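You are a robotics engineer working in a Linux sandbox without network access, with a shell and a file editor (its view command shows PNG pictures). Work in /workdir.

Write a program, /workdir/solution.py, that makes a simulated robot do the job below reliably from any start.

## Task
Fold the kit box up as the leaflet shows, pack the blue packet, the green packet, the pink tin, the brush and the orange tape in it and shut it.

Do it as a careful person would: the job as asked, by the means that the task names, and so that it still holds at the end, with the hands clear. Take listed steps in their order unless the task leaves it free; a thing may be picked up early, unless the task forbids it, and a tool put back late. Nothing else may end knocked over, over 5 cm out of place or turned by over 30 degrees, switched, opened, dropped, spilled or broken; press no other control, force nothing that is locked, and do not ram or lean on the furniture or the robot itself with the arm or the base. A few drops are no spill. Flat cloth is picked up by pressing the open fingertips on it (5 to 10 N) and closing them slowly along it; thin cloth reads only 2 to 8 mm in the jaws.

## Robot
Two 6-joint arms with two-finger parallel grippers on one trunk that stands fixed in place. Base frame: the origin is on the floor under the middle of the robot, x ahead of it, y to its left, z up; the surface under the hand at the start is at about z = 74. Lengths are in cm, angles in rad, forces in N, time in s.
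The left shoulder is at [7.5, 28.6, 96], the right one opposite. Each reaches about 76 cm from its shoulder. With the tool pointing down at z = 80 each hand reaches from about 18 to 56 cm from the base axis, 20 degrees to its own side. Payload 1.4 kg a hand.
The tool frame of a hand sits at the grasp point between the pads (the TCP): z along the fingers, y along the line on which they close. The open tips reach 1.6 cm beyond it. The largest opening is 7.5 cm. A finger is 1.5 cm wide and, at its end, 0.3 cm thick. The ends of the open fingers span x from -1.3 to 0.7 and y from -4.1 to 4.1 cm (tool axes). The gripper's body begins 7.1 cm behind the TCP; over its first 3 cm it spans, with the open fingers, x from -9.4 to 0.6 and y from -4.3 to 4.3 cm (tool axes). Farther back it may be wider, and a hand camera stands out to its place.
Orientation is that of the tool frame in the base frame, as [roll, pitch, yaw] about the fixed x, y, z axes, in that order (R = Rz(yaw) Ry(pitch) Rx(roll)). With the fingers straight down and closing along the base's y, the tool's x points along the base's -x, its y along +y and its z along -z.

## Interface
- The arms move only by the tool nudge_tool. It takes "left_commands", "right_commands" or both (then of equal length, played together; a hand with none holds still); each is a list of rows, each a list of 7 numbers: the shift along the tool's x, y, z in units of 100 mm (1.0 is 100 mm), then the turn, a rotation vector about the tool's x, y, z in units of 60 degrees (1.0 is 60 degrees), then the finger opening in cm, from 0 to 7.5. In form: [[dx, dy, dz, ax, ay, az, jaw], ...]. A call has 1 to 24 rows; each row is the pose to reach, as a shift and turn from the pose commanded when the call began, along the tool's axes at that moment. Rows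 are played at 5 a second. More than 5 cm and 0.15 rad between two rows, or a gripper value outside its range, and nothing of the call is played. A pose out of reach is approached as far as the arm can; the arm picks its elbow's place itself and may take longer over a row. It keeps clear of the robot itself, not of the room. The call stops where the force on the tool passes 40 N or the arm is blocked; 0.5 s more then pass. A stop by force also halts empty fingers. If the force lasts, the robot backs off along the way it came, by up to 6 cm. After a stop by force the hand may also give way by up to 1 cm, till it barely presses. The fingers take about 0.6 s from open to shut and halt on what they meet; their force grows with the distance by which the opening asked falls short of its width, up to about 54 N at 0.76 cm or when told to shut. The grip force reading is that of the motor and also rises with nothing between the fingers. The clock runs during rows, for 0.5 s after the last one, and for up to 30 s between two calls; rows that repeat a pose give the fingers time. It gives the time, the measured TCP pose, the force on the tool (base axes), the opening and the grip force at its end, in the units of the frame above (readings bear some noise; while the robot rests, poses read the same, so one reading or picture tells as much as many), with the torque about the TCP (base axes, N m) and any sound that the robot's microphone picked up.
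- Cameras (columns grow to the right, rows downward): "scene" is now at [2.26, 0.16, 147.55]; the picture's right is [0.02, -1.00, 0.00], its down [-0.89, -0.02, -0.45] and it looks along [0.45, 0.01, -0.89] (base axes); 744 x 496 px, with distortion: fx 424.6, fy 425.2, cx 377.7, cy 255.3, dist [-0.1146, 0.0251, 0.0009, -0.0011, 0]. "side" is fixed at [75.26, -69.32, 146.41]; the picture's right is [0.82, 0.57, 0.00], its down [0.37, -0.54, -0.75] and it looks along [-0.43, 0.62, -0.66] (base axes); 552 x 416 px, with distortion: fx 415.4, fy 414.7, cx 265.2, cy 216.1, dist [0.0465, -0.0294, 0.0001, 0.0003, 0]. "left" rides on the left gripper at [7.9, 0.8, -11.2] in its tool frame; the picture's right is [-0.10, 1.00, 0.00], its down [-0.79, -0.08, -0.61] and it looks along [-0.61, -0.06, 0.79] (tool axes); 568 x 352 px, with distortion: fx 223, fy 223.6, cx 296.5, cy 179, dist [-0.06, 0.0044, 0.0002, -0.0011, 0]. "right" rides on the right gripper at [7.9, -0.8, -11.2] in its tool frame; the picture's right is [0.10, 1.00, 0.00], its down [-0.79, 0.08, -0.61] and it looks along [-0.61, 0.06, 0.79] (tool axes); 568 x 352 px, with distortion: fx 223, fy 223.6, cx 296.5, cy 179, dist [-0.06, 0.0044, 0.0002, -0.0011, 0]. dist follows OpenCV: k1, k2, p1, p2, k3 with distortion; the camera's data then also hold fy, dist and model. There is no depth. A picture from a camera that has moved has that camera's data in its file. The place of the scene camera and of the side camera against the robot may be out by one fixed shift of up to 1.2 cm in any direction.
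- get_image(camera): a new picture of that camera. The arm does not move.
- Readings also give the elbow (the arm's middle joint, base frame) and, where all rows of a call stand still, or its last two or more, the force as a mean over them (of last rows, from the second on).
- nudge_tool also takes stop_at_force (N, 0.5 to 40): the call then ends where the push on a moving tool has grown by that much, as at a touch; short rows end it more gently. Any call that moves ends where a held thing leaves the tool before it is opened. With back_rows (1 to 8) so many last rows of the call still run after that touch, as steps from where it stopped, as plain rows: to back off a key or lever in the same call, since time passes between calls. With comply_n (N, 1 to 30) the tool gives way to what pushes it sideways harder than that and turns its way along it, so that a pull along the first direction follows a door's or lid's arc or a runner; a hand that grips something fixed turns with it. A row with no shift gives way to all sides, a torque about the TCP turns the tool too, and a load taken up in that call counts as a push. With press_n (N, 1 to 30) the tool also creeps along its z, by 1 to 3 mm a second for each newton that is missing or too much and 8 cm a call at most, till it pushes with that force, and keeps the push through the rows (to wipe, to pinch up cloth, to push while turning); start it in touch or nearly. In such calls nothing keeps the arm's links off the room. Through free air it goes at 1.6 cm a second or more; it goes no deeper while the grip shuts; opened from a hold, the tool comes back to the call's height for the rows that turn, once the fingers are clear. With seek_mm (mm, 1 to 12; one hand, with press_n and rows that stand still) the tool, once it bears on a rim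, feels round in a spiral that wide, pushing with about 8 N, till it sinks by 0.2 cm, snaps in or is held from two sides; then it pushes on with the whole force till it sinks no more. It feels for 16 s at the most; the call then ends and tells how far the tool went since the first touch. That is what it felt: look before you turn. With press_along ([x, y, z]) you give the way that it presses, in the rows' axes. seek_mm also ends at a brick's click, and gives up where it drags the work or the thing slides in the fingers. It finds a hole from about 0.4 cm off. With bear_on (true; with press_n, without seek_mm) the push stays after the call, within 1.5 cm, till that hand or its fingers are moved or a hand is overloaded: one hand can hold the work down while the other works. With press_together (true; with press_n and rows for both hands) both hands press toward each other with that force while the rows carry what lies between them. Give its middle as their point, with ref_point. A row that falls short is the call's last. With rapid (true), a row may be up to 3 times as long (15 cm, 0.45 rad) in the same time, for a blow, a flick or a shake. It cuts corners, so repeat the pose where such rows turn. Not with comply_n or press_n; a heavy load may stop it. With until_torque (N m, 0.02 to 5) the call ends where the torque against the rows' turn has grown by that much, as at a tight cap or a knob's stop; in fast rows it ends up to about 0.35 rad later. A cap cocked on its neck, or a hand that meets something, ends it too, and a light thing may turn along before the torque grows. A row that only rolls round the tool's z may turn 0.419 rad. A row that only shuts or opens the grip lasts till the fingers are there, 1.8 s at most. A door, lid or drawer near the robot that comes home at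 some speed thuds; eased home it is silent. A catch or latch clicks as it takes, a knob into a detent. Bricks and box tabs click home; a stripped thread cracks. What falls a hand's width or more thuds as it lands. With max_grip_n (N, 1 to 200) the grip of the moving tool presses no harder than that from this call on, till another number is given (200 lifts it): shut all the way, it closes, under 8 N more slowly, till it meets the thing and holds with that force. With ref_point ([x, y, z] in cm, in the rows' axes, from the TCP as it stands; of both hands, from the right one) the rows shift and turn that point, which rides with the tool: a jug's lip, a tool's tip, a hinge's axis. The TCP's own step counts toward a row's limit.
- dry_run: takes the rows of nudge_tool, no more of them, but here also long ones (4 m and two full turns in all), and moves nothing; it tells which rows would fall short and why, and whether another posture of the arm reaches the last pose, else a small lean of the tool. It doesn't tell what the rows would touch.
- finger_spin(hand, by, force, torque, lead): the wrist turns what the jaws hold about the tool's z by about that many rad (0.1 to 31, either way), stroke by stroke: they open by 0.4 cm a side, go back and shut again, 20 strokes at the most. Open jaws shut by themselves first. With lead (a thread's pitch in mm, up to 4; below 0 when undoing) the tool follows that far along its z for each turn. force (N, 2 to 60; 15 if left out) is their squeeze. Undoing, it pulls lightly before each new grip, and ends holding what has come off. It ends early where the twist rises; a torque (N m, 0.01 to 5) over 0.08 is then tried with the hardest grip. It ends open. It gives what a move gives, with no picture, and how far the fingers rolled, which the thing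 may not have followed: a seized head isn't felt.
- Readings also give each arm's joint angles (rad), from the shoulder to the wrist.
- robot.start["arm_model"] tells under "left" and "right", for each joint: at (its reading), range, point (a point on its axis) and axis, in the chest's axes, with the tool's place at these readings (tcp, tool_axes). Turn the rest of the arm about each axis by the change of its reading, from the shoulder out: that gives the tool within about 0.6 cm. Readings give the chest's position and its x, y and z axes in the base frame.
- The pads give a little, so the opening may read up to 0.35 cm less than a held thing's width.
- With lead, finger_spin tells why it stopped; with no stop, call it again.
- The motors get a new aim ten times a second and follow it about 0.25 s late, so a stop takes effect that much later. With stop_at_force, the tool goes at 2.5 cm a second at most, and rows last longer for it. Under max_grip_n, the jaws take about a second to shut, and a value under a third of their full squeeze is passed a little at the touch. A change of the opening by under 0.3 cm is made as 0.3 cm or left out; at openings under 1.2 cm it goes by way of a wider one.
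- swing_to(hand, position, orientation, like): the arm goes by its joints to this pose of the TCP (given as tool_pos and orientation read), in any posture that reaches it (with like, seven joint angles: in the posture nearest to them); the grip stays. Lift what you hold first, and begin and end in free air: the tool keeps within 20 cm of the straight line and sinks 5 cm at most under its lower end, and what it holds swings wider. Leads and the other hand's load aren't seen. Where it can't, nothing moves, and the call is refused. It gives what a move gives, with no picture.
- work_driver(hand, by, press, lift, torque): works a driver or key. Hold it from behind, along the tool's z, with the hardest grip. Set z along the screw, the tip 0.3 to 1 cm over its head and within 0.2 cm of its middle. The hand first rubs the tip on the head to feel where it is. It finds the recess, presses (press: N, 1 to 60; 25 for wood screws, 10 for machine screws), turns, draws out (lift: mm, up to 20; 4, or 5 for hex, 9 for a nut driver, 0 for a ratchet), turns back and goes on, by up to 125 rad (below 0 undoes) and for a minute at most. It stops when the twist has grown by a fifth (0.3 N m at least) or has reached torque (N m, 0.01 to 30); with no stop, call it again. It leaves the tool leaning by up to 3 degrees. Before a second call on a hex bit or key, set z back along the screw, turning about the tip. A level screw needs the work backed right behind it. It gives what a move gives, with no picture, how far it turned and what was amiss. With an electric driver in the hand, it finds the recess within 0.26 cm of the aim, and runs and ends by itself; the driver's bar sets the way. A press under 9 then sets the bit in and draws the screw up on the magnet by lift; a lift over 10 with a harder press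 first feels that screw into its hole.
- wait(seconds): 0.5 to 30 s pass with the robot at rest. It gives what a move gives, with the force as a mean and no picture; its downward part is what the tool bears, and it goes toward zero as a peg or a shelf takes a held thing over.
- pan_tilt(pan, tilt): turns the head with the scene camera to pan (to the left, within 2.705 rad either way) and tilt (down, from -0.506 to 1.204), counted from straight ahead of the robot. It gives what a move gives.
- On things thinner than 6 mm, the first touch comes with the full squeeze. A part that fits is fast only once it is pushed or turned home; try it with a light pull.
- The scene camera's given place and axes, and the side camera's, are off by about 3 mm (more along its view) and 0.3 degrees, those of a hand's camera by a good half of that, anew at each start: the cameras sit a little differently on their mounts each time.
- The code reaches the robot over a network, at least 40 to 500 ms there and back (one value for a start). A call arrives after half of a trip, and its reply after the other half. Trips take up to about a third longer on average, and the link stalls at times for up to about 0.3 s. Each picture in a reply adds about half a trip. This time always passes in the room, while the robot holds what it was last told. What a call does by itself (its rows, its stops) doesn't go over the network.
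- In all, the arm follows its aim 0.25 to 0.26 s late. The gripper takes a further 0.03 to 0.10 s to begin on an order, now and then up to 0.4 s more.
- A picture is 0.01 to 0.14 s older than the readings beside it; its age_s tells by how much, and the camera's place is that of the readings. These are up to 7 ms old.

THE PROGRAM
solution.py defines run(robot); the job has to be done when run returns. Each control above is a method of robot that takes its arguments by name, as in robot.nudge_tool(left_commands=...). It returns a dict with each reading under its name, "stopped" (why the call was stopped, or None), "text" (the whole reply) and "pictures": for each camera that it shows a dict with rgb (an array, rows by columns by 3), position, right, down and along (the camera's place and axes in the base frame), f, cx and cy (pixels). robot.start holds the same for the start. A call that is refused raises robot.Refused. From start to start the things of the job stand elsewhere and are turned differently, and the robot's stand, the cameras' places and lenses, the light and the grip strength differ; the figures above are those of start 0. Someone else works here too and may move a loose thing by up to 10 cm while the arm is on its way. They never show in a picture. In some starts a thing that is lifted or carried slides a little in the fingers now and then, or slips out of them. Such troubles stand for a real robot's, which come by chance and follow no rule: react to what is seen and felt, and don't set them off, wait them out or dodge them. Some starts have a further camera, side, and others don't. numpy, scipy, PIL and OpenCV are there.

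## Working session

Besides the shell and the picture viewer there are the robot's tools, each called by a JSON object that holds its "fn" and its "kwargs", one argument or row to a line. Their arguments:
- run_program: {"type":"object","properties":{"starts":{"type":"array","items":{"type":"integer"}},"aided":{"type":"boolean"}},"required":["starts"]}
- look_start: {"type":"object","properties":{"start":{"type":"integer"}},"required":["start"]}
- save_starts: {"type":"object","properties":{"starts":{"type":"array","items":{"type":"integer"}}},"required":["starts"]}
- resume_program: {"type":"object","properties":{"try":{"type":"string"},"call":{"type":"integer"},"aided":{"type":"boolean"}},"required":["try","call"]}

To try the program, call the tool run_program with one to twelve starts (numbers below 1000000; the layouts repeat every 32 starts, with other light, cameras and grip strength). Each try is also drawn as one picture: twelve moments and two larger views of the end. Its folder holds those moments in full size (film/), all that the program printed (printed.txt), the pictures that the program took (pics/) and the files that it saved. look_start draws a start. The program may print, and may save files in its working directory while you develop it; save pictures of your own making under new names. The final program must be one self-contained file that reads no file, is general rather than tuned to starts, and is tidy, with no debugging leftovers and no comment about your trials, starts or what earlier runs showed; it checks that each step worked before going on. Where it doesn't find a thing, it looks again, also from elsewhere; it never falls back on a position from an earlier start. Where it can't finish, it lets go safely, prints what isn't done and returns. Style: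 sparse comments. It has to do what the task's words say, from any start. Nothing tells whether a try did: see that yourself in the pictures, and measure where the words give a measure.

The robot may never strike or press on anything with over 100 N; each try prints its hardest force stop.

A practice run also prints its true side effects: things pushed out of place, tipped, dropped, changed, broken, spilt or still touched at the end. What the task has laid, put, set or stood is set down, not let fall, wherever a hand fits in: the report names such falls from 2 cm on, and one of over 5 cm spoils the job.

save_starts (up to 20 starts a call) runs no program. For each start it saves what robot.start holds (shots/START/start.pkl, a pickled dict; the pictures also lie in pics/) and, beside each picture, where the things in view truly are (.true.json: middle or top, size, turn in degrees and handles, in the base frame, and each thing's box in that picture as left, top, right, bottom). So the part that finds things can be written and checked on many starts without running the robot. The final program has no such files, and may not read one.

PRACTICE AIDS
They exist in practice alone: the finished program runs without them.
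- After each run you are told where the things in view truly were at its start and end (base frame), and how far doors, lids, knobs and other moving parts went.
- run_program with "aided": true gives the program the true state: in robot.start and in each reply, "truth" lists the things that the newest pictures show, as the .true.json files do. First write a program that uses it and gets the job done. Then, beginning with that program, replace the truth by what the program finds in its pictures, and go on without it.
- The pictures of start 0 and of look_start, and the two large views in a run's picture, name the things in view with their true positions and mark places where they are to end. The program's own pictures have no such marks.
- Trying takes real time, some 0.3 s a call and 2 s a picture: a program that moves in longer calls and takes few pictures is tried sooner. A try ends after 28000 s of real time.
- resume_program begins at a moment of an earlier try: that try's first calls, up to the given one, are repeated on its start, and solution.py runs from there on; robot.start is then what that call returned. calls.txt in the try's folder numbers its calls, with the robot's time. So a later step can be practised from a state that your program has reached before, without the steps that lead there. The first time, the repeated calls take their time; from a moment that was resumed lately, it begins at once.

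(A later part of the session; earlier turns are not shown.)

```bash
cd /workdir; cat src/g_strokes.py; cat src/x_main.py
```

```text
# ---------------------------------------------------------------- strokes, in the box frame

CREASE = 35.                                             # N cm that a long crease resists with
SPAN = {'side': 7., 'wing': 3.5, 'flap': 5., 'inne': 2.4}


def free_edge(box, name):
    """The middle of a panel's free edge, and the panel's slope against the table in degrees."""
    panel, (R, t) = PANELS[name], panel_frames(box.angle)[name]
    out = R @ panel.out
    return R @ (panel.crease + panel.length * panel.out) + t, wrap(np.arctan2(out[2], out @ panel.out) / DEG - 130, 360) + 130


def heading(slope):
    return along(np.cos(slope * DEG), EY) + along(np.sin(slope * DEG), EZ)


def rolled(panel, roll, rock, flip):
    """The tool with its pads along a crease: rolled about it from upright, and rocked in the pads' plane."""
    return spin(panel.axis, roll * DEG) @ spin(panel.out, rock * DEG) @ frame(-EZ, along(flip, panel.axis))


def stations(name, coarse):
    span = SPAN[name[:4]]
    return np.linspace(-span, span, 3 if coarse else 5), (1, -1), np.arange(-36, 37, 12 if coarse else 6)


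def pinch_stroke(box, name, coarse=False):
    """One fingertip presses down and slides into the crease, so the other clamps the edge and takes it up as the hand rolls."""
    panel, (edge, slope) = PANELS[name], free_edge(box, name)
    t, flip, rock, top = grid(*stations(name, coarse), [32] if coarse else (26, 32, 37, 42))
    span = (panel.length + .7 * (name == 'inner')) * np.cos(slope * DEG)
    crease = vec(*edge[:2], CARD) - span * panel.out + along(t, panel.axis)

    def at(roll, jaw, behind, press=0., moment=0., pull=0., lift=0.):
        R, press, wide = rolled(panel, roll, rock, flip), along(press + 0 * t, EZ), max(jaw, span + .3)
        corner = turned(R, along(.65 * np.clip(-8 * R[:, 2, 0], -1, 1), EX) + along(flip * (wide / 2 + .1), EY))
        return key(crease - behind * panel.out - corner + lift * EZ, R, jaw, -press - along(pull, panel.out), moment * panel.axis - cross(corner, press + along(np.minimum(pull, 0), panel.out)))

    jaw = min(7.5, span + (1.8 if name == 'inner' else 1.5))
    keys = [at(-3, jaw, jaw - span - .7, lift=lift) for lift in (6, 1, 0)] + [at(-3, jaw, jaw - span - .7, 27, -3 * jaw)]
    ask, half = span - (.4 if name == 'inner' else 1.3 if slope < 7 else 2.2), 7 + top / 2
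    for roll, press, moment, pull in ((-3, 28, -3 * span, 3), (2, 28, 10, 4), (7, 28, 25, 3), (14, 27, 40, 0),
                                      (half, 30 - .2 * half, 40, -.18 * half), (top, 30 - .2 * top, 45, -.18 * top)):
        keys.append(at(roll, ask, .3, press, moment, pull))
    return Stroke(keys, abs(t) / 100 + abs(rock) / 25 + (42 - top) / 14, top=top)


def capture_keys(box, name, t, flip, rock, lean):
    """Waypoints that bring a raised panel between the pads; and how deep it then lies."""
    panel, (edge, slope) = PANELS[name], free_edge(box, name)
    R, tilt = rolled(panel, -lean, rock, flip), spin(panel.axis, -lean * DEG)
    corner = .65 * abs(np.sin(rock * DEG))
    hover = .45 * (edge[2] > 1.7)
    depth = np.minimum(3., (edge[2] - hover - .3 * np.sin(lean * DEG)) / np.cos(lean * DEG) - corner)
    skew_angle = np.clip(90 - lean - slope, -20, 65)
    jaw = np.minimum(7.5, (depth + corner) * np.tan(abs(skew_angle) * DEG) + 2.4)
    outer = edge + along(t, panel.axis) - along(depth, tilt @ EZ)
    touch = -3. * EZ * (not hover)

    def at(opening, gap, force=0 * EZ, lift=0.):
        return key(outer + gap * panel.out - along(opening / 2, tilt @ panel.out) + along(lift, tilt @ EZ), R, opening, force)

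    return [at(jaw, 1.1, lift=depth + 2.5), at(jaw, 1.1, touch), at(jaw, -.2, touch), at(jaw - 1.8, -.2, touch)], depth, skew_angle


def capture_cost(depth, skew_angle, rock):
    return np.exp((skew_angle - 46) / 6) + np.exp((1.1 - depth) * 2.5) + abs(rock) / 60


def roll_stroke(box, name, coarse=False):
    """Take a panel by its faces and roll it far over, so that it springs back to about upright."""
    panel, slope = PANELS[name], free_edge(box, name)[1]
    leans = np.minimum(coarse[:1] if coarse else (0, 8, 16, 24, 32, 40), max(0., 88 - slope))
    t, flip, rock, lean, top = grid(*stations(name, coarse), leans, (28,) if name == 'flap' else coarse[1:] if coarse else (30, 40, 48, 55, 61))
    keys, depth, skew_angle = capture_keys(box, name, t, flip, rock, lean)

    def at(roll, lift, load=1., jaw=0., back=0.):
        out = spin(panel.axis, roll * DEG) @ EZ
        offset = along(panel.length - depth + back, out) + lift * EZ
        force = -3 * load * EZ
        return key(panel.crease + along(t, panel.axis) + offset, rolled(panel, roll, rock, flip), jaw, force,
                   load * CREASE * panel.axis - cross(offset, force))

    keys += [at(-lean, .6, .8), at(top / 3 - lean / 2, .6), at(top * .7, .4), at(top, 0), at(top / 2, .2, .5),
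             at(0 * top, .2, 0), at(0 * top, .2, 0, 3.), at(0 * top, 0, 0, 3., depth + 1.5)]
    risk = capture_cost(depth, skew_angle, rock)
    return Stroke(keys, risk + (top.max() - top) / 4, risk=risk, top=top + 90)


def flatten_stroke(box, name, coarse=False):
    """The back of the shut fingers bears on an upright panel's edge and lays it flat onto its parent."""
    panel, start = PANELS[name], box.angle[name]
    t, flip, rock = grid(*stations(name, coarse))

    def at(angle, down, inward, gap=0., lift=0.):
        Q = rotv(panel.axis * angle * DEG)
        if angle < 110:
            tip = Q @ (panel.length * panel.out - CARD / 2 * EZ) + .6 * panel.out - .9 * EZ
        else:
            tip = Q @ ((panel.length - .9) * panel.out - CARD / 2 * EZ) + .3 * panel.out
        tip = panel.crease + tip + along(t, panel.axis) + along(lift + .5 * abs(np.sin(rock * DEG)), EZ) + gap * panel.out
        return key(tip, rolled(panel, 0, rock, flip), 0., -down * EZ - inward * panel.out)

    most = 20 if 'side' in name else 13
    keys = [at(start, 0, 0, 1, 5), at(start, 0, 0, 1), at(start, 0, 0), at(95, .3, 1.2), at(115, 1.2, 2.5), at(135, 4, 3.5),
            at(147, .65 * most, 4), at(160, most, 3), at(175, most, 2), at(150, 5, 1.5), at(115, 1, 1), at(88, 0, 0), at(88, 0, 0, .5, 5)]
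    return Stroke(keys[::2] if coarse else keys, cost=abs(t) / 100 + abs(rock) / 30)


def folding_strokes(box, name):
    """Coarse versions of what it takes to stand a panel up."""
    def at(angle):
        later = Box(box.pose)
        later.angle = {**box.angle, name: max(angle, box.angle[name])}
        return later
    first = [pinch_stroke(box, name, True), roll_stroke(at(24), name, (20, 30))] if box.angle[name] < 45 else []
    return first + [roll_stroke(at(50), name, (16, 36))]


def ear_stroke(box, name, coarse=False):
    """Take an ear of an upright side from above and turn it in."""
    panel, start = PANELS[name], box.angle[name]
    outward = np.sign(panel.crease[0]) * EX
    reach, flip, rock, end = grid((3.9, 4.5), (1, -1), (-14, -7, 0, 7, 14), [162 if start > -10 else 100] if coarse else (65, 100, 130, 150, 162, 170))

    def at(angle, side=88., jaw=0., lift=0.):
        R, t = panel_frames({**box.angle, panel.parent: side})[panel.parent]
        Q = R @ spin(panel.axis, (angle + 0 * reach) * DEG)
        tip = R @ panel.crease + t + turned(Q, along(reach, panel.out)) + (lift + .5) * EZ
        return key(tip, Q @ spin(EZ, rock * DEG) @ frame(-outward, along(flip, panel.out)), jaw)

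    side = (box.angle[panel.parent] + 88) / 2
    keys = [at(start, side, 4., 5.), at(start, side, 4.)] + [at(start + (end - start) * k / 4) for k in range(5)]
    rest = np.maximum(sprung(end), start)
    keys += [at((end + rest) / 2), at(rest, 94), at(rest, 92, 2.5), at(rest, 92, 2.5, 5.)]
    return Stroke(keys, abs(rock) / 30 + (170 - end) / 8 + 4.5 - reach, panel.out[1], top=end)


def hold_stroke(box, press, near):
    """Press the shut fingers on a panel that lies flat."""
    frames = panel_frames(box.angle)
    spots = [(u, v, CARD) for name, vs in (('front', [-12]), ('base', [-5, 0, 3, 5.5]), ('back', [11.7]), ('lid', [17, 22]))
             for v in vs for u in (-5, 0, 5) if frames[name][0][2, 2] > .995]
    spots, R = np.array(spots), leanings(30, 15, 12)
    i, j = (a.astype(int) for a in grid(range(len(spots)), range(len(R))))
    tip, R = spots[i], R[j]
    keys = [key(tip + 7 * EZ, R), key(tip + EZ, R), key(tip, R, 0, -press * EZ)]
    return Stroke(keys, cost=norm(tip - near) / 10 + 4 * (1 + R[:, 2, 2]) + (abs(tip[:, 1]) > 9) * press / 8)


def wall_point(front, slope, reach):
    """A point on the inner wall's outer face, given the front wall's and the inner wall's slopes."""
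    hinge = PANELS['front'].crease + 5.05 * heading(180 - front) + .7 * heading(180 - (front + slope) / 2)
    return hinge + reach * heading(180 - slope) - CARD / 2 * heading(90 - slope)


def raise_stroke(box, coarse=False):
    """Slip the fingers down the inner wall and past its crease, bend the crease beyond it, and stand the front wall up."""
    panel, lying = PANELS['front'], box.angle['front']
    leans = np.minimum((42,) if coarse else (38, 45, 52), 95 - free_edge(box, 'inner')[1])
    t, flip, rock, lean = grid(*stations('inner', coarse), leans)
    keys, depth, skew_angle = capture_keys(box, 'inner', t, flip, rock, lean)
    deep, slant = .25 + .65 * abs(np.sin(rock * DEG)), heading(90 + lean)

    def at(front, slope, force=0 * EZ, moment=0., jaw=0., reach=deep):
        tip = panel.crease + 5.05 * heading(180 - front) + along(reach, heading(180 - slope)) + along(t, panel.axis)
        return key(tip, rolled(panel, slope - 90 + 0 * t, rock, flip), jaw, force, moment * CREASE * panel.axis)

    keys += [at(lying, 90 - lean, jaw=1.6, reach=5.62 - depth), at(lying, 90 - lean, -2 * EZ, 0, 1., 2.4), at(0, 90 - lean, -2 * EZ - 5 * slant, 0, .9)]
    keys += [at(0, 90 - lean / 2, -6 * EZ, 1), at(0, 93, -6 * EZ, 1), at(30, 108, EY, .8), at(62, 120, 3.5 * EY, .4), at(92, 134, vec(0, 7, -2))]
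    keys += [at(55, 100), at(55, 100, jaw=3.), at(55, 100, jaw=3., reach=7.5)]
    risk = capture_cost(depth, skew_angle, rock)
    return Stroke(keys, risk, -1, risk=risk)


def tuck_stroke(box, coarse=False):
    """One fingertip rolls the inner wall over the ears while the other backs the front wall; then both squeeze."""
    panel, front, slope = PANELS['inner'], box.angle['front'], free_edge(box, 'inner')[1]
    t, flip, rock = grid((-1.5, 0, 1.5), (1, -1), np.arange(-24, 25, 12 if coarse else 6))

    def at(front, slope, lean, jaw=None, inward=0., down=0., gap=0., lift=0.):
        tip = wall_point(front, slope, 4.1)
        closing = heading(lean)
        jaw = jaw or (tip[1] + 9.3 + 3 * np.cos(front * DEG)) / closing[1]
        middle = tip - gap * heading(90 - slope) - (jaw / 2 + .15 * (slope < 200)) * closing + lift * EZ
        force = vec(0, inward, -down)
        return key(middle + along(t, panel.axis), rolled(panel, -lean, rock, flip), jaw, force, cross(tip - middle, force))

    def backing(front, lean, jaw, inward=0., gap=0., lift=0.):
        outer = PANELS['front'].crease + 5.05 * heading(180 - front) + .9 * heading(lean - 90) - (.5 + gap) * EY
        return key(outer + jaw / 2 * heading(lean) + lift * EZ + along(t, panel.axis), rolled(panel, -lean, rock, flip), jaw, inward * EY)

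    later = [(86, 175, 18, None, 0, 7), (87, 195, 16, None, -1, 9), (88, 215, 12, None, 0, 9), (89, 235, 7, None, 1, 7), (90, 252, 3, None, 1, 4)]
    if slope - front < 60:
        keys = [at(front, slope, 28, 5.2, gap=gap, lift=lift) for gap, lift in ((2, 5), (2, 0), (0, 0))]
        keys += [at(front + (84 - front) * k, slope + (150 - slope) * k, 28 - 6 * k, 5.2, 2.5 * k ** .5, 4 * k ** 3) for k in (.25, .5, .75, 1)]
    else:
        slope += 87 - front
        span = wall_point(87, slope, 4.1) - .8 * heading(90 - slope) - vec(0, -9.6, 4.4)
        lean = max(12., np.arctan2(span[2], span[1]) / DEG)
        keys = [backing(front, 12, 7.5, 0, 1.3, lift) for lift in (7, 0)]
        keys += [backing(front + (87 - front) * k, 12 + (lean - 12) * k, 7.5, 3 * k) for k in (0, 1 / 3, 2 / 3, 1)] + [backing(87, lean, norm(span), 3)]
        keys += [at(87, min(slope + 15, 200), (lean + 16) / 2, None, 1, 3), at(87, 207, 15, None, 1, 7)]
        later = later[2:]
    end = key(vec(0, -8.8, 1.4) + along(t, panel.axis), rolled(panel, 0 * t, rock, flip), 0.)
    keys += [at(*row) for row in later] + [end, key(end[0] + 7 * EZ, end[1], 2.6)]
    return Stroke(keys, abs(t) / 5 + abs(rock) / 20, -1)


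def handle_keys(box, name, coarse=False):
    """Alternatives for taking an upright wall from above."""
    panel = PANELS[name]
    t, flip, rock = grid(np.linspace(-5, 5, 3), (1, -1), np.arange(-30, 31, 15))
    slope = 90. if name == 'front' else (box.angle[name] + 88) / 2
    out = spin(panel.axis, slope * DEG) @ panel.out
    return panel.crease + along(t, panel.axis) + 2.8 * out - (name == 'front') * .35 * panel.out, rolled(panel, slope - 90, rock, flip), rock


def lid_point(back, slope, reach, inward=0., across=0.):
    """A point so far along the lid from its hinge and so far from its middle plane."""
    return (PANELS['back'].crease + 5.05 * heading(back) + along(reach, heading(slope)) + along(inward, heading(slope + 90))
            + along(across, EX))


def lid_end(box):
    return lid_point(box.angle['back'], box.angle['back'] + box.angle['lid'], 17.35)


def scoop(lean, turn=0.):
    """The tool leans back from the lid, with the fingers' straight edge toward it."""
    return spin(EX, -lean * DEG) @ spin(EZ, turn * DEG) @ frame(-EZ, -EY)


def lift_stroke(box):
    """Take a wing lightly, so that it can turn between the pads, and lift the lid with it."""
    side, reach, first, last, top = grid((1, -1), (7.5, 9.5), (-15, 0), (0, 10, 20, 30), (66, 76, 86))
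    back, slope = box.angle['back'], box.angle['back'] + box.angle['lid']
    tilt = side * (np.where(side > 0, box.angle['wing+'], box.angle['wing-']) - 90)

    def at(share, load=0., jaw=0., away=0.):
        angle = slope + (top - slope) * share
        R = spin(EX, (first + (last - first) * share) * DEG) @ frame(-EZ, EY)
        tip = lid_point(back + .9 * (angle - slope), angle, reach, 2.2, 9.7 * side - 2.2 * np.sin(tilt * DEG))
        return key(tip - away * R[:, :, 2], R, jaw, load * (lid_point(0, angle, .8, 1) - lid_point(0, angle, 0)))

    keys = [at(0, 0, 3., 5), at(0, 0, 3.), at(0)] + [at(k, 2 + 1.5 * k) for k in (.2, .4, .6, .8, 1)]
    keys += [at(.7, 1), at(.4), at(.4, 0, 3.), at(.4, 0, 3., 6)]
    return Stroke(keys, (86 - top) / 8 + np.exp((top - last - 62) / 4) + abs(first) / 30, 1, top=top)


def push_stroke(box):
    """The shut fingers reach under the lid's end and push it over, till it is two thirds shut."""
    t, first_lean, last_turn, last_lean = grid((-5, 0, 5), (25, 32, 40), (-80, -55, -30, 0, 30, 55, 80), (15, 25, 35))
    first = vec(box.angle['back'], box.angle['lid'])
    upright = vec(118, 0) + max(29, first[1]) * vec(-1, 1)
    depth = np.clip((lid_end(box)[2] - 1.8) / np.cos(first_lean * DEG), 1.5, 3.5)

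    def at(back, lid, push=0., down=0., gap=0., lift=0.):
        slope = back + lid
        share = np.clip((slope - 45) / 100, 0, 1)
        lean = first_lean + (last_lean - first_lean) * share
        deep = depth + (5.5 - depth) * min(1., 1.5 * share) + max(0., slope - 118) / 10
        R = scoop(lean, last_turn * share)
        under = lid_point(back, slope, 17.35, -.15, t) + along(deep, R[:, :, 2])
        corner = np.where((slope < 90 - lean)[:, None], under, lid_point(back, slope, 17.35 - deep, -.15, t))
        tip = corner - along(.65 * np.clip(4 * R[:, :, 0] @ heading(slope + 90), -1, 1), R[:, :, 0])
        inward = -heading(slope) * np.clip((115 - slope) / 30, 0, 3) * (push > 0)
        return key(tip + gap * EY + lift * EZ, R, 0., push * heading(slope + 90) + inward - down * EZ)

    keys = [at(*first, gap=5, lift=6), at(*first, gap=5), at(*first, .1)]
    keys += [at(*(first + (upright - first) * k), 1.5 + k) for k in (.2, .4, .6, .8, 1)] + [at(*upright, 2.4)]
    keys += [at(89, 46, 2.5, .5), at(89, 58, 2.5, 1), at(89, 58, gap=5, lift=4)]
    return Stroke(keys, abs(t) / 20 + abs(last_turn) / 120 + (40 - first_lean) / 15 + (35 - last_lean) / 60, 1)


def clasp_stroke(box):
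    """In step with the push: hold the front wall, then lean out of the flap's way, still backing the wall, and leave."""
    t, flip, rock = grid((-5, 0, 5), (1, -1), np.arange(-20, 21, 10))
    R = rolled(PANELS['front'], 0 * t, rock, flip)
    tip = vec(0, -8.8, 2.8) + along(t, EX)
    keys = [key(tip + 6 * EZ, R, 3.), key(tip, R, 3.), key(tip, R)] + [key(tip, R, 0, -12 * EZ, -50 * EX)] * 5
    lean = spin(EX, 30 * DEG)
    tip, R = vec(0, -9.1, 3.3) + along(t, EX) + 1.05 * lean @ EY, lean @ R
    keys += [key(tip, R, 2.1)] * 2 + [key(tip + 4 * lean @ EZ - EY, R, 2.1), key(tip + 5 * EZ - 7 * EY, R, 2.1)]
    return Stroke(keys, abs(t) / 15 + abs(rock) / 20, -1)


def cap_stroke(start, flap):
    """The open fingers straddle the lid's end: one bends the flap in behind the front wall, the other presses the lid home."""
    t, flip, rock, jaw = grid((-5, 0, 5), (1, -1), np.arange(-24, 25, 8), (4.4, 5.))
    rest, reach, taken = min(flap, 90.), 3.15, max(64., start + 2)

    def astride(touch, end, lean, force, lift):
        middle = touch + along(end * jaw / 2, heading(lean)) + along(.65 * abs(np.sin(rock * DEG)) + lift, EZ)
        return key(middle + along(t, EX), rolled(PANELS['front'], -lean, rock, flip), jaw, force, cross(touch - middle, force))

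    def bending(lid, flap, down=2., lift=0.):
        slope, normal = 88 + lid, heading(178 + lid + flap)
        lean = np.arcsin(reach * np.sin(flap * DEG) / jaw) / DEG + slope - 180
        touch = lid_point(88, slope, 17.35) + reach * heading(slope + flap) - CARD / 2 * normal
        return astride(touch, 1, lean, (flap - rest) * .45 / reach * normal - down * EZ, lift)

    def pressing(lid, lean, down, lift=0.):
        return astride(lid_point(88, 88 + lid, 14, -CARD / 2), -1, lean + 0 * t, -down * EZ, lift)

    keys = [bending(start, rest, 0, 5), bending(start, rest, 0, 2), bending(taken, rest)]
    keys += [bending(taken + (70 - taken) * k, rest + (108 - rest) * k, 1.) for k in (1 / 3, 2 / 3, 1)] + [bending(76, 106), bending(81, 101)]
    keys += [pressing(86, 12, 6), pressing(92, -5, 16), pressing(92, -5, 0), pressing(92, -5, 0, 7)]
    return Stroke(keys, abs(t) / 15 + abs(rock) / 20, -1)


def prop_stroke():
    """The shut fingers stand on the table against the back wall."""
    t, flip, rock, lean = grid((-4, 0, 4), (1, -1), np.arange(-24, 25, 8), (12, 19))
    R = rolled(PANELS['front'], lean, rock, flip)
    tip = along(t, EX) + 9.7 * EY + along(.65 * abs(np.sin(rock * DEG)), EZ)
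    keys = [key(tip + vec(0, 4, 9), R), key(tip + vec(0, 2.5, 1), R), key(tip + .7 * EZ, R), key(tip, R, 0, -18 * EZ)]
    return Stroke(keys + [key(tip, R), key(tip + vec(0, 3, 8), R)], abs(t) / 15 + abs(rock) / 20, 1)


class Trial(Dev, Job):
    pass


def run(robot):
    job, at = resumed(Trial, robot)
    def cal():
        job.find_blank(); job.calibrate(); r = job.room
        job.log('cal', None, vec(r.near, r.far, r.right, r.left), r.leaflet / vec(1, 1, DEG), {n[:5]: round(float(norm(p[:2] - job.robot.T[n]['centre'][:2])), 1) if n in job.robot.T else 0 for n, p in r.items.items()})
    steps = [('cal', cal)] + job.fold_up() + [('pack', job.pack_all), ('shut', job.shut)]
    first = [n for n, f in steps].index(at) + 1 if at else 0
    for n, f in steps[first:]:
        try: f()
        except Exception:
            import traceback; print(traceback.format_exc()[-900:]); return
        job.checkpoint(n)
    job.stand_back(); print('cpu %.0f' % time.process_time())
```

```bash
cd /workdir; cat src/i_pack.py src/j_shut.py; cat src/x_aid.py
```

```text
# ---------------------------------------------------------------- packing

SLOTS = {'blue packet': (-5, 3.9), 'green packet': (5.25, 3.9), 'pink tin': (3.6, -3), 'brush': (.25, 3.9), 'orange tape': (-3.6, -3)}


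def across(name, yaw, rock, roll):
    """Tool orientations that close across an item, and the fingertips' offsets from the middle of its foot."""
    turn, rock, roll = grid(np.arange(0, 360, 15 if ITEMS[name][0] == ITEMS[name][1] else 180), rock, roll)
    R = spin(EZ, yaw + turn * DEG) @ spin(EY, rock * DEG) @ spin(EX, roll * DEG) @ frame(-EZ, EX)
    low = .3 + .65 * abs(R[:, 2, 0]) + ITEMS[name][1] / 2 * abs(R[:, 2, 1])
    return R, along(low, EZ) + .6 * R[:, :, 2] * vec(1, 1, 0), rock, roll


def pick_stroke(name, pose, rock):
    R, offset, rock, roll = across(name, pose[2], [rock], (-10, 0, 10))
    tip, jaw = vec(*pose[:2], TABLE) + offset, min(7.5, ITEMS[name][1] + 2.6)
    above = tip + along(8.5 - offset[:, 2], EZ) - 3 * R[:, :, 2] * vec(1, 1, 0)
    keys = [key(above, R, jaw), key(tip + 2.5 * EZ, R, jaw), key(tip + along(1.3 * abs(R[:, 2, 1]), EZ), R, jaw), key(tip, R, ITEMS[name][1])]
    return Stroke(keys + [key(above, R, ITEMS[name][1])], abs(roll) / 6 + abs(rock - 8) / 25)


def place_stroke(name, held, hand=0):
    R, offset, rock, roll = across(name, np.pi / 2, held + vec(-10, 0, 10), [0])
    tip, jaw = vec(*SLOTS[name], CARD) + offset, ITEMS[name][1] + .9
    above = tip + along(8.5 - offset[:, 2], EZ)
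    keys = [key(above, R, jaw), key(tip + 2.5 * EZ, R, jaw), key(tip, R, jaw, -1.5 * EZ), key(above, R, jaw)]
    return Stroke(keys, abs(rock - held) / 8, hand)


def drag_stroke(start, ends, cost):
    """The shut fingers press on an item and draw it along."""
    tools = leanings(60, 15, 8)
    i, j = (a.astype(int) for a in grid(range(len(tools)), range(len(ends))))
    R, pull = tools[i], unit(ends[j] - start)
    offset = along(1.8 + .65 * abs(R[:, 2, 0]), EZ)
    start, end, force = start + offset, ends[j] + offset, 2 * pull - 4.5 * EZ
    keys = [key(start + 6 * EZ - 4 * R[:, :, 2] * vec(1, 1, 0), R), key(start + .8 * EZ, R), key(start, R, 0, -4.5 * EZ), key(end, R, 0, force)]
    return Stroke(keys + [key(end, R), key(end + 6 * EZ, R)], cost[j] + 2 * (1 + R[:, 2, 2]))


class Packer(Folder):
    """Puts the items into the open box."""

    def footprint(self, name):
        return self.box.local(self.room.top(name, self.room.items[name]))

    def packed(self, name):
        if name not in self.contents():
            return False
        u, v = self.footprint(name).T[:2]
        return abs(u).max() < 8.9 and -6.4 < v.min() and v.max() < 8.7

    def spot_with_hand(self, names):
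        self.room.items.update({name: pose for name, pose in self.room.spot(self.views[1], self.box, self.random).items() if name in names})

    def seek(self, name):
        """Look for an item with the head, and then with the hands."""
        self.room.items.pop(name, None)
        self.review()
        for x, y in zip(*grid((36, 52), (38, -38, 10, -10))):
            if name in self.room.items:
                return
            arm = self.arms['left' if y > 0 else 'right']
            self.viewpoint(arm, vec(x, y, TABLE + 20))
            self.glance(arm.name, 3)
            self.spot_with_hand(set(ITEMS) - set(self.room.items))
        if name not in self.room.items:
            raise Trouble(f'the {name} is not found')

    def sight(self, plan, name):
        """Go above an item and look at it from there; gives how far it is from where it was."""
        self.begin(plan)
        was = self.room.items.pop(name)
        self.look(plan.hand)
        self.spot_with_hand([name])
        if name not in self.room.items:
            self.room.items[name] = was
            raise Trouble(f'the {name} is not under the hand')
        pose = self.room.items[name]
        pose[2] = was[2] + wrap(pose[2] - was[2], np.pi) * (ITEMS[name][0] > ITEMS[name][1])
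        return norm((pose - was) * vec(1, 1, 6))

    def drag(self, name):
        """Draw an item to where it is easy to take, or to its place if it lies in the box."""
        start = vec(*self.room.items[name][:2], TABLE)
        if name in self.contents():
            ends, cost = self.box.world(vec(*SLOTS[name], 0))[None], np.zeros(1)
        else:
            way, far = grid(np.arange(16) * np.pi / 8, (5, 9, 14, 19))
            ends = start + along(far * np.cos(way), EX) + along(far * np.sin(way), EY)
            things = np.vstack([self.box.world(self.box.rims()), self.room.loose([name])])[:, :2]
            gaps = norm(np.linspace(start, ends, 5)[1:, :, None, :2] - things).min(-1) - ITEMS[name][0] / 2
            reach = np.hypot(ends[:, 0] - 6, abs(ends[:, 1]) - 30)
            cost = (np.exp(1 - gaps / 1.5).clip(0, 9).sum(0) + np.exp((reach - 48) / 7) + np.exp((28 - reach) / 3) + far / 20
                    + 99 * (self.room.rim_gap(ends) < 6))
            ends, cost = ends[np.argsort(cost)[:5]], np.sort(cost)[:5]
        plan = self.choose(drag_stroke(start, ends, cost), self.obstacles([name]))
        if plan.margin < -.6:
            raise Trouble(f'the {name} is out of reach')
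        if self.sight(plan, name) < 4:
            shift = vec(*self.room.items[name][:2], TABLE) - start
            self.move(plan.arm, [key(tip + shift, *rest) for tip, *rest in plan.keys], step=1.5)
            self.seek(name)
        self.log('drag', plan, name, self.room.items[name])

    def carry(self, name, pick, rock):
        arm, width = pick.arm, ITEMS[name][1]
        keys = pick_stroke(name, self.room.items[name], rock).keys(pick.index)
        self.move(arm, keys[:3], step=1.5)
        held = self.grip(arm, 0, 18, hold=5)
        del self.room.items[name]
        if abs(held - width) > .9:
            raise Trouble(f'missed the {name}')
        self.room.handled.add(name)
        self.move(arm, [key(*k[:2]) for k in keys[3:]], step=1.5)
        place = self.plan(place_stroke(name, rock), others=self.arms[OTHER[arm.name]].balls(), hands=[arm.name])
        self.park(self.arms[OTHER[arm.name]], place.balls())
        self.travel(arm, key(*place.keys[0][:2]), 4., .1)
        self.glance(arm.name)
        keys = self.again(place, place_stroke(name, rock))
        self.move(arm, [key(tip, R, 0, force) for tip, R, jaw, force, moment in keys[:3]], step=1.2)
        self.log('carry', pick, name, rock, place.margin, held, arm.width, self.box.local(arm.pose()[0]))
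        if abs(arm.width - width) > .9:
            raise Trouble(f'lost the {name}')
        self.grip(arm, keys[3][2], hold=4)
        self.move(arm, keys[3:], step=1.5)
        self.room.items[name] = vec(*self.box.world(vec(*SLOTS[name], 0))[:2], self.box.pose[2] + np.pi / 2)
        self.look(arm.name)
        self.spot_with_hand([name])

    def pack(self, name):
        def step():
            if name not in self.room.items or self.failures:
                self.seek(name)
            if self.packed(name):
                return
            options = []
            for hand, rock in [(hand, rock) for hand in HANDS for rock in (-12, 0, 12, 24, 34)]:
                pick = self.choose(pick_stroke(name, self.room.items[name], rock), self.obstacles([name]), hands=[hand])
                if pick.margin > -.2:
                    place = self.choose(place_stroke(name, rock).moved(*placement(self.box.pose)), self.obstacles([name]), hands=[hand])
                    options.append((pick.score + min(place.score, 30 - place.margin), place.margin, pick, rock))
            if not options:
                return self.drag(name)
            score, margin, pick, rock = min(options, key=lambda option: option[0])
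            if margin < -.3:
                pose = self.box.pose
                self.suit(place_stroke(name, rock, pick.arm.side * np.sign(np.cos(pose[2]))))
                if self.box.pose is not pose:
                    return
            if self.sight(pick, name) < 2:
                self.carry(name, pick, rock)
            self.log('packed', None, name, self.box.local(vec(*self.room.items[name][:2], 0))[:2])
        self.persist('packing the ' + name, lambda: self.packed(name), step, 9)

    def pack_all(self):
        for name in list(ITEMS) * 2:
            self.pack(name)

# ---------------------------------------------------------------- shutting

class Job(Packer):
    """Raises the lid and shuts it, its flap tucked in behind the front wall."""

    def slope(self):
        return self.box.angle['back'] + self.box.angle['lid']

    def lift_lid(self, clasp, hand):
        plan = self.plan(lift_stroke(self.box), family('back'), clasp.arm.balls(), [hand])
        plan, keys = self.bring(plan, lambda: lift_stroke(self.box))
        self.move(plan.arm, keys[:2])
        if self.grip(plan.arm, 0, 10, hold=4) < .08:
            raise Trouble('missed the wing')
        self.move(plan.arm, keys[2:8])
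        self.move(plan.arm, keys[8:], max_grip_n=200)
        self.expect('back', self.box.angle['back'] + 9, 9)
        self.expect('lid', self.box.angle['lid'] + 4, 6)
        self.look(hand)
        self.log('lifted', plan)

    def raise_lid(self):
        lid, wall, ajar = family('back'), family('front') + EARS[2:], Box(self.box.pose)
        ajar.angle.update(back=max(15., self.box.angle['back']), lid=self.box.angle['lid'])
        self.suit(lift_stroke(self.box), push_stroke(ajar), clasp_stroke(ajar))
        push, clasp = self.partners(lambda: push_stroke(ajar), lid, lambda: clasp_stroke(ajar), wall, True)
        clasp, holding = self.approach(lambda: clasp_stroke(self.box), wall, clasp, push.balls()[:1], [clasp.hand])
        self.move(clasp.arm, holding[:2])
        if self.grip(clasp.arm, 0) < .08:
            raise Trouble('missed the front wall')
        self.move(clasp.arm, holding[2:4])
        for attempt in range(3):
            if lid_end(self.box)[2] < 3.5:
                self.lift_lid(clasp, push.hand)
        if lid_end(self.box)[2] < 3:
            raise Trouble('the lid lies flat')
        push, keys = self.bring(self.plan(push_stroke(self.box), lid, clasp.balls(), [push.hand], True), lambda: push_stroke(self.box))
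        holding = self.again(clasp, clasp_stroke(self.box))
        self.move(push.arm, keys[:3])
        self.move(push.arm, keys[3:9])
        self.move(clasp.arm, holding[2:3])
        self.move(clasp.arm, [key(holding[2][0] + .6 * placement(self.box.pose)[0][:, 1], holding[2][1], 2.1), holding[8]], step=1.)
        self.move(push.arm, keys[9:10])
        self.move(clasp.arm, holding[10:])
        self.move(push.arm, keys[10:11])
        self.room.items = {}
        self.expect('back', 89, 2)
        self.expect('lid', 57, 6)
        self.look(clasp.hand)
        self.log('over', push)
        if self.slope() < 130:
            raise Trouble('the lid has fallen back')
        self.cap(clasp.arm, push.arm, keys[11:])

    def cap(self, arm, other, away=()):
        start, flap, v = self.slope() - 88, self.box.angle['flap'], placement(self.box.pose)[0][:, 1]

        def make():
            return cap_stroke(start, flap)

        there = other.balls()
        cap = self.choose(make().moved(*placement(self.box.pose)), None, [there] * 3 + [there + 99] * 9, [arm.name], True)
        self.last = cap
        self.travel(arm, cap.keys[0])
        self.move(arm, cap.keys[1:3], step=1.)
        if away:
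            self.move(other, away)
        prop = self.plan(prop_stroke(), NAMES, cap.balls(), [other.name])
        self.travel(other, prop.keys[0])
        self.expect('lid', max(start + 2, 64), 3)
        self.glance(other.name)
        self.log('took', cap)
        propping = self.again(prop, prop_stroke())
        self.move(other, propping[:4], step=1.)
        self.box.pose[:2] += (self.box.local(other.pose()[0])[1] - 9.7) * v[:2]
        keys, bias = self.again(cap, make()), np.zeros(3)
        for i in range(3, 8):
            bias = self.settle(arm, keys[i], bias, vec(3, 3, 1))
            self.log('cap', prop, i, bias, self.box.local(arm.pose()[0])[1:], self.box.local(keys[i][0])[1:])
        self.move(arm, keys[8:11], step=1.)
        self.move(arm, keys[11:])
        self.move(other, propping[4:])
        self.expect('back', 87, 2)
        self.expect('lid', 88, 10)
        self.expect('flap', 80, 20)
        self.look(arm.name)
        self.log('shut', None)

    def shut(self):
        def step():
            if self.box.angle['back'] < 25:
                for name in EARS[:2]:
                    self.fold_ear(name, 77)
            self.release()
            self.doubt.update(dict.fromkeys(WINGS + EARS, FIXED))
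            if self.slope() < 130:
                return self.raise_lid()
            cap = cap_stroke(self.slope() - 88, self.box.angle['flap'])
            self.suit(cap, prop_stroke())
            plan = self.plan(cap)
            self.park(self.arms[OTHER[plan.hand]], plan.balls())
            self.cap(plan.arm, self.arms[OTHER[plan.hand]])
        self.persist('shutting the lid', lambda: self.slope() > 174, step, 4, ['back', 'lid', 'flap'])
import pickle, os, glob, time
np.set_printoptions(precision=1, suppress=True, linewidth=200)
import builtins
def print(*a):
    with open('log.txt', 'a') as f: builtins.print(*a, file=f)
TRUE = {'front': 'front wall', 'top': 'wall top', 'inner': 'inner wall', 'back': 'back wall', 'lid': 'lid', 'flap': 'lid flap'}
for _t, _w in (('+', 'right'), ('-', 'left')):
    TRUE.update({'side' + _t: _w + ' side', 'front ear' + _t: _w + ' front ear', 'back ear' + _t: _w + ' back ear', 'wing' + _t: _w + ' lid wing'})
SHORT = {n: ''.join(w[0] for w in n.split())+(n[-1] if n[-1] in '+-' else n[1:3]) for n in TRUE}


SEEN = {}


class Spy:
    def __init__(s, robot):
        s.r, s.start, s.Refused, s.n, s.T, s.clock, s.fresh = robot, robot.start, robot.Refused, 0, {}, robot.start['clock'], {}
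        s.take(robot.start)

    def take(s, r):
        s.clock = r.get('clock', s.clock)
        s.P = (getattr(s, 'P', None) if 'P' in s.__dict__ else [])[-3:] + [(c, {**{k: v for k, v in p.items() if k != 'rgb'}, 'n': s.n}) for c, p in (r.get('pictures') or {}).items()]
        for t in r.get('truth', []): s.T[t['name']] = t; s.fresh[t['name']] = s.n

    def __getattr__(s, name):
        def call(**k):
            r = getattr(s.r, name)(**k); s.n += 1; s.take(r)
            if name == 'nudge_tool':
                s.reply = r
                odd = [l for l in r['text'].split('\n') if not l.startswith(('left_', 'right_', 'chest', 'head', 'clock', 'truth', 'stops so far')) and 'joints allow' not in l and l]
                if odd: print('   ', s.n, ' / '.join(odd)[:400])
            return r
        return call

    def pics(s, n): return dict(s.P[-n:])

    def angles(s):
        A = {n: s.T['kit box ' + w]['now'] for n, w in TRUE.items() if 'kit box ' + w in s.T}
        if 'lid' in A and 'centre' in s.T['kit box lid'] and s.fresh['kit box lid'] >= s.fresh.get('kit box back wall', -1) and s.T['kit box lid']['centre'][2] > 75:
            p = Box(s.pose()).local(vec(*s.T['kit box lid']['centre'])); l = A['lid'] * DEG
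            A['back'] = (np.arctan2(p[2] - .15, p[1] - 9.15) - np.arctan2(8.68 * np.sin(l), 5.05 + 8.68 * np.cos(l))) / DEG
        return A

    def pose(s):
        b = s.T['kit box']; return vec(*b['centre'][:2], b['yaw'] * DEG)


class Dev:
    def log(self, what, plan, *more):
        T, E = self.robot.angles(), dict(self.box.angle)
        if not T: T = E
        for X in (T, E):
            if 'top' in X and 'inner' in X: X['inner'] += X['top']
        new = [n for n, a in T.items() if n in E and (abs(a - SEEN.get(n, (0, 0))[0]) > 2.5 or abs(E[n] - SEEN.get(n, (0, 0))[1]) > 4)]
        A = ' '.join('%s %.0f%s%.0f' % (SHORT[n], E[n], '/' if self.robot.n - self.robot.fresh.get('kit box ' + TRUE[n], 0) < 4 else '~', T[n]) for n in new)
        SEEN.update({n: (T[n], E[n]) for n in new})
        p = self.box.pose / vec(1, 1, DEG); e = p - self.robot.pose() / vec(1, 1, DEG) if 'kit box' in self.robot.T else 0 * p; e[2] = wrap(e[2], 360)
        print('%d %.0fs' % (self.robot.n, self.robot.clock), what, plan and '%s m%.1f' % (plan.hand[0], plan.margin), *[round(float(m), 2) if isinstance(m, float) else m for m in more],
              '|', p.round(), e if abs(e / (1, 1, 4)).max() > .3 else '', 'sh%.2f' % self.share if self.share < .8 else '', A)

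    def play(self, arm, aims, jaws, hold=1, **options):
        try:
            return super().play(arm, aims, jaws, hold, **options)
        finally:
            r = self.robot.reply; F = np.array(r[arm.name + '_contact_force'])
            if norm(F) > 15 or norm(arm.force[:3]) > 10:
                with open('forces.txt', 'a') as f: builtins.print(self.robot.n, arm.name[0], 'plan', arm.force[:3], 'read', F, 'felt', arm.felt(), 'q', arm.q, 'tip', arm.pose()[0], 'z', arm.pose()[1][:, 2], 'w %.1f' % arm.width, r['stopped'] or '', file=f)

    def glance(self, hand=None, shift=1.5, learn=False):
        D = dict(arms={h: dict(a.__dict__) for h, a in self.arms.items()}, prior=(self.box.pose.copy(), dict(self.box.angle)), doubt=dict(self.doubt), shift=shift, learn=learn,
                 error=self.error, spread=self.spread, room={k: v for k, v in self.room.__dict__.items() if k not in ('bare', 'maps')})
        ok = super().glance(hand, shift, learn)
        D.update(pics=self.robot.pics(len(self.views)), T=dict(self.robot.T), fresh=dict(self.robot.fresh), fit=(self.box.pose.copy(), dict(self.box.angle), self.share, ok), items=dict(self.room.items))
        if not ok: print('   not seen', self.robot.n, '%.2f' % self.share)
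        pickle.dump(D, open('look%04d.pkl' % self.robot.n, 'wb'))
        return ok

    def checkpoint(self, label):
        state = {k: v for k, v in self.__dict__.items() if k not in ('robot', 'arms', 'box', 'room', 'last', 'failures', 'views', 'cramped')}
        D = dict(state=state, arms={h: a.__dict__ for h, a in self.arms.items()}, box=self.box.__dict__, room={k: v for k, v in self.room.__dict__.items() if k != 'maps'}, T=self.robot.T, n=self.robot.n, label=label,
                 start={k: v for k, v in self.robot.start.items() if k != 'pictures'})
        self.note(self.robot.wait(seconds=.5)); D['n'] = self.robot.n; D['clock'] = self.robot.clock; D['tip'] = self.arms['left'].q.copy()
        if not os.environ.get('MOCK'): pickle.dump(D, open('/workdir/ck/%s_%s.pkl' % (os.path.basename(os.getcwd()), label), 'wb'))
        print('checkpoint', label, 'call', self.robot.n)


def resumed(Job, robot):
    spy = Spy(robot)
    if robot.start['clock'] < 1: return Job(spy), None
    for f in sorted(glob.glob('/workdir/ck/*.pkl'))[::-1]:
        D = pickle.load(open(f, 'rb'))
        if abs(D['clock'] - robot.start['clock']) < .06 and abs(np.array(robot.start['left_joint angles'])[JOINTS] - D['tip']).max() < .01:
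            spy.start = D['start']; job = Job(spy); job.__dict__.update(D['state']); job.box = Box(vec(0, 0, 0)); job.box.__dict__.update(D['box']); job.room.__dict__.update(D['room'])
            for h in HANDS: job.arms[h].__dict__.update(D['arms'][h])
            spy.T = {**D['T'], **spy.T}; spy.fresh = dict.fromkeys(spy.T, 0); spy.n = D['n']; print('resumed', f)
            return job, D['label']
    raise RuntimeError('no checkpoint %s' % robot.start['clock'])





def at_look(Job, robot, run, n, pressed=(), tucked=False):
    spy = Spy(robot); C = pickle.load(open('/workdir/ck/%s_cal.pkl' % run, 'rb')); D = pickle.load(open('/workdir/runs/%s/look%04d.pkl' % (run, n), 'rb'))
    spy.start = C['start']; job = Job(spy); job.__dict__.update(C['state']); job.room.__dict__.update(C['room']); job.room.__dict__.update(D['room']); job.room.items = dict(D['items'])
    job.box = Box(D['fit'][0]); job.box.angle = dict(D['fit'][1]); job.doubt = {k: min(v, 4.) for k, v in D['doubt'].items()}; job.pressed, job.tucked = set(pressed), tucked
    for h in HANDS: job.arms[h].__dict__.update(D['arms'][h])
    spy.T = {**D['T'], **spy.T}; spy.fresh = dict.fromkeys(spy.T, 0); spy.n = n
    return job
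```

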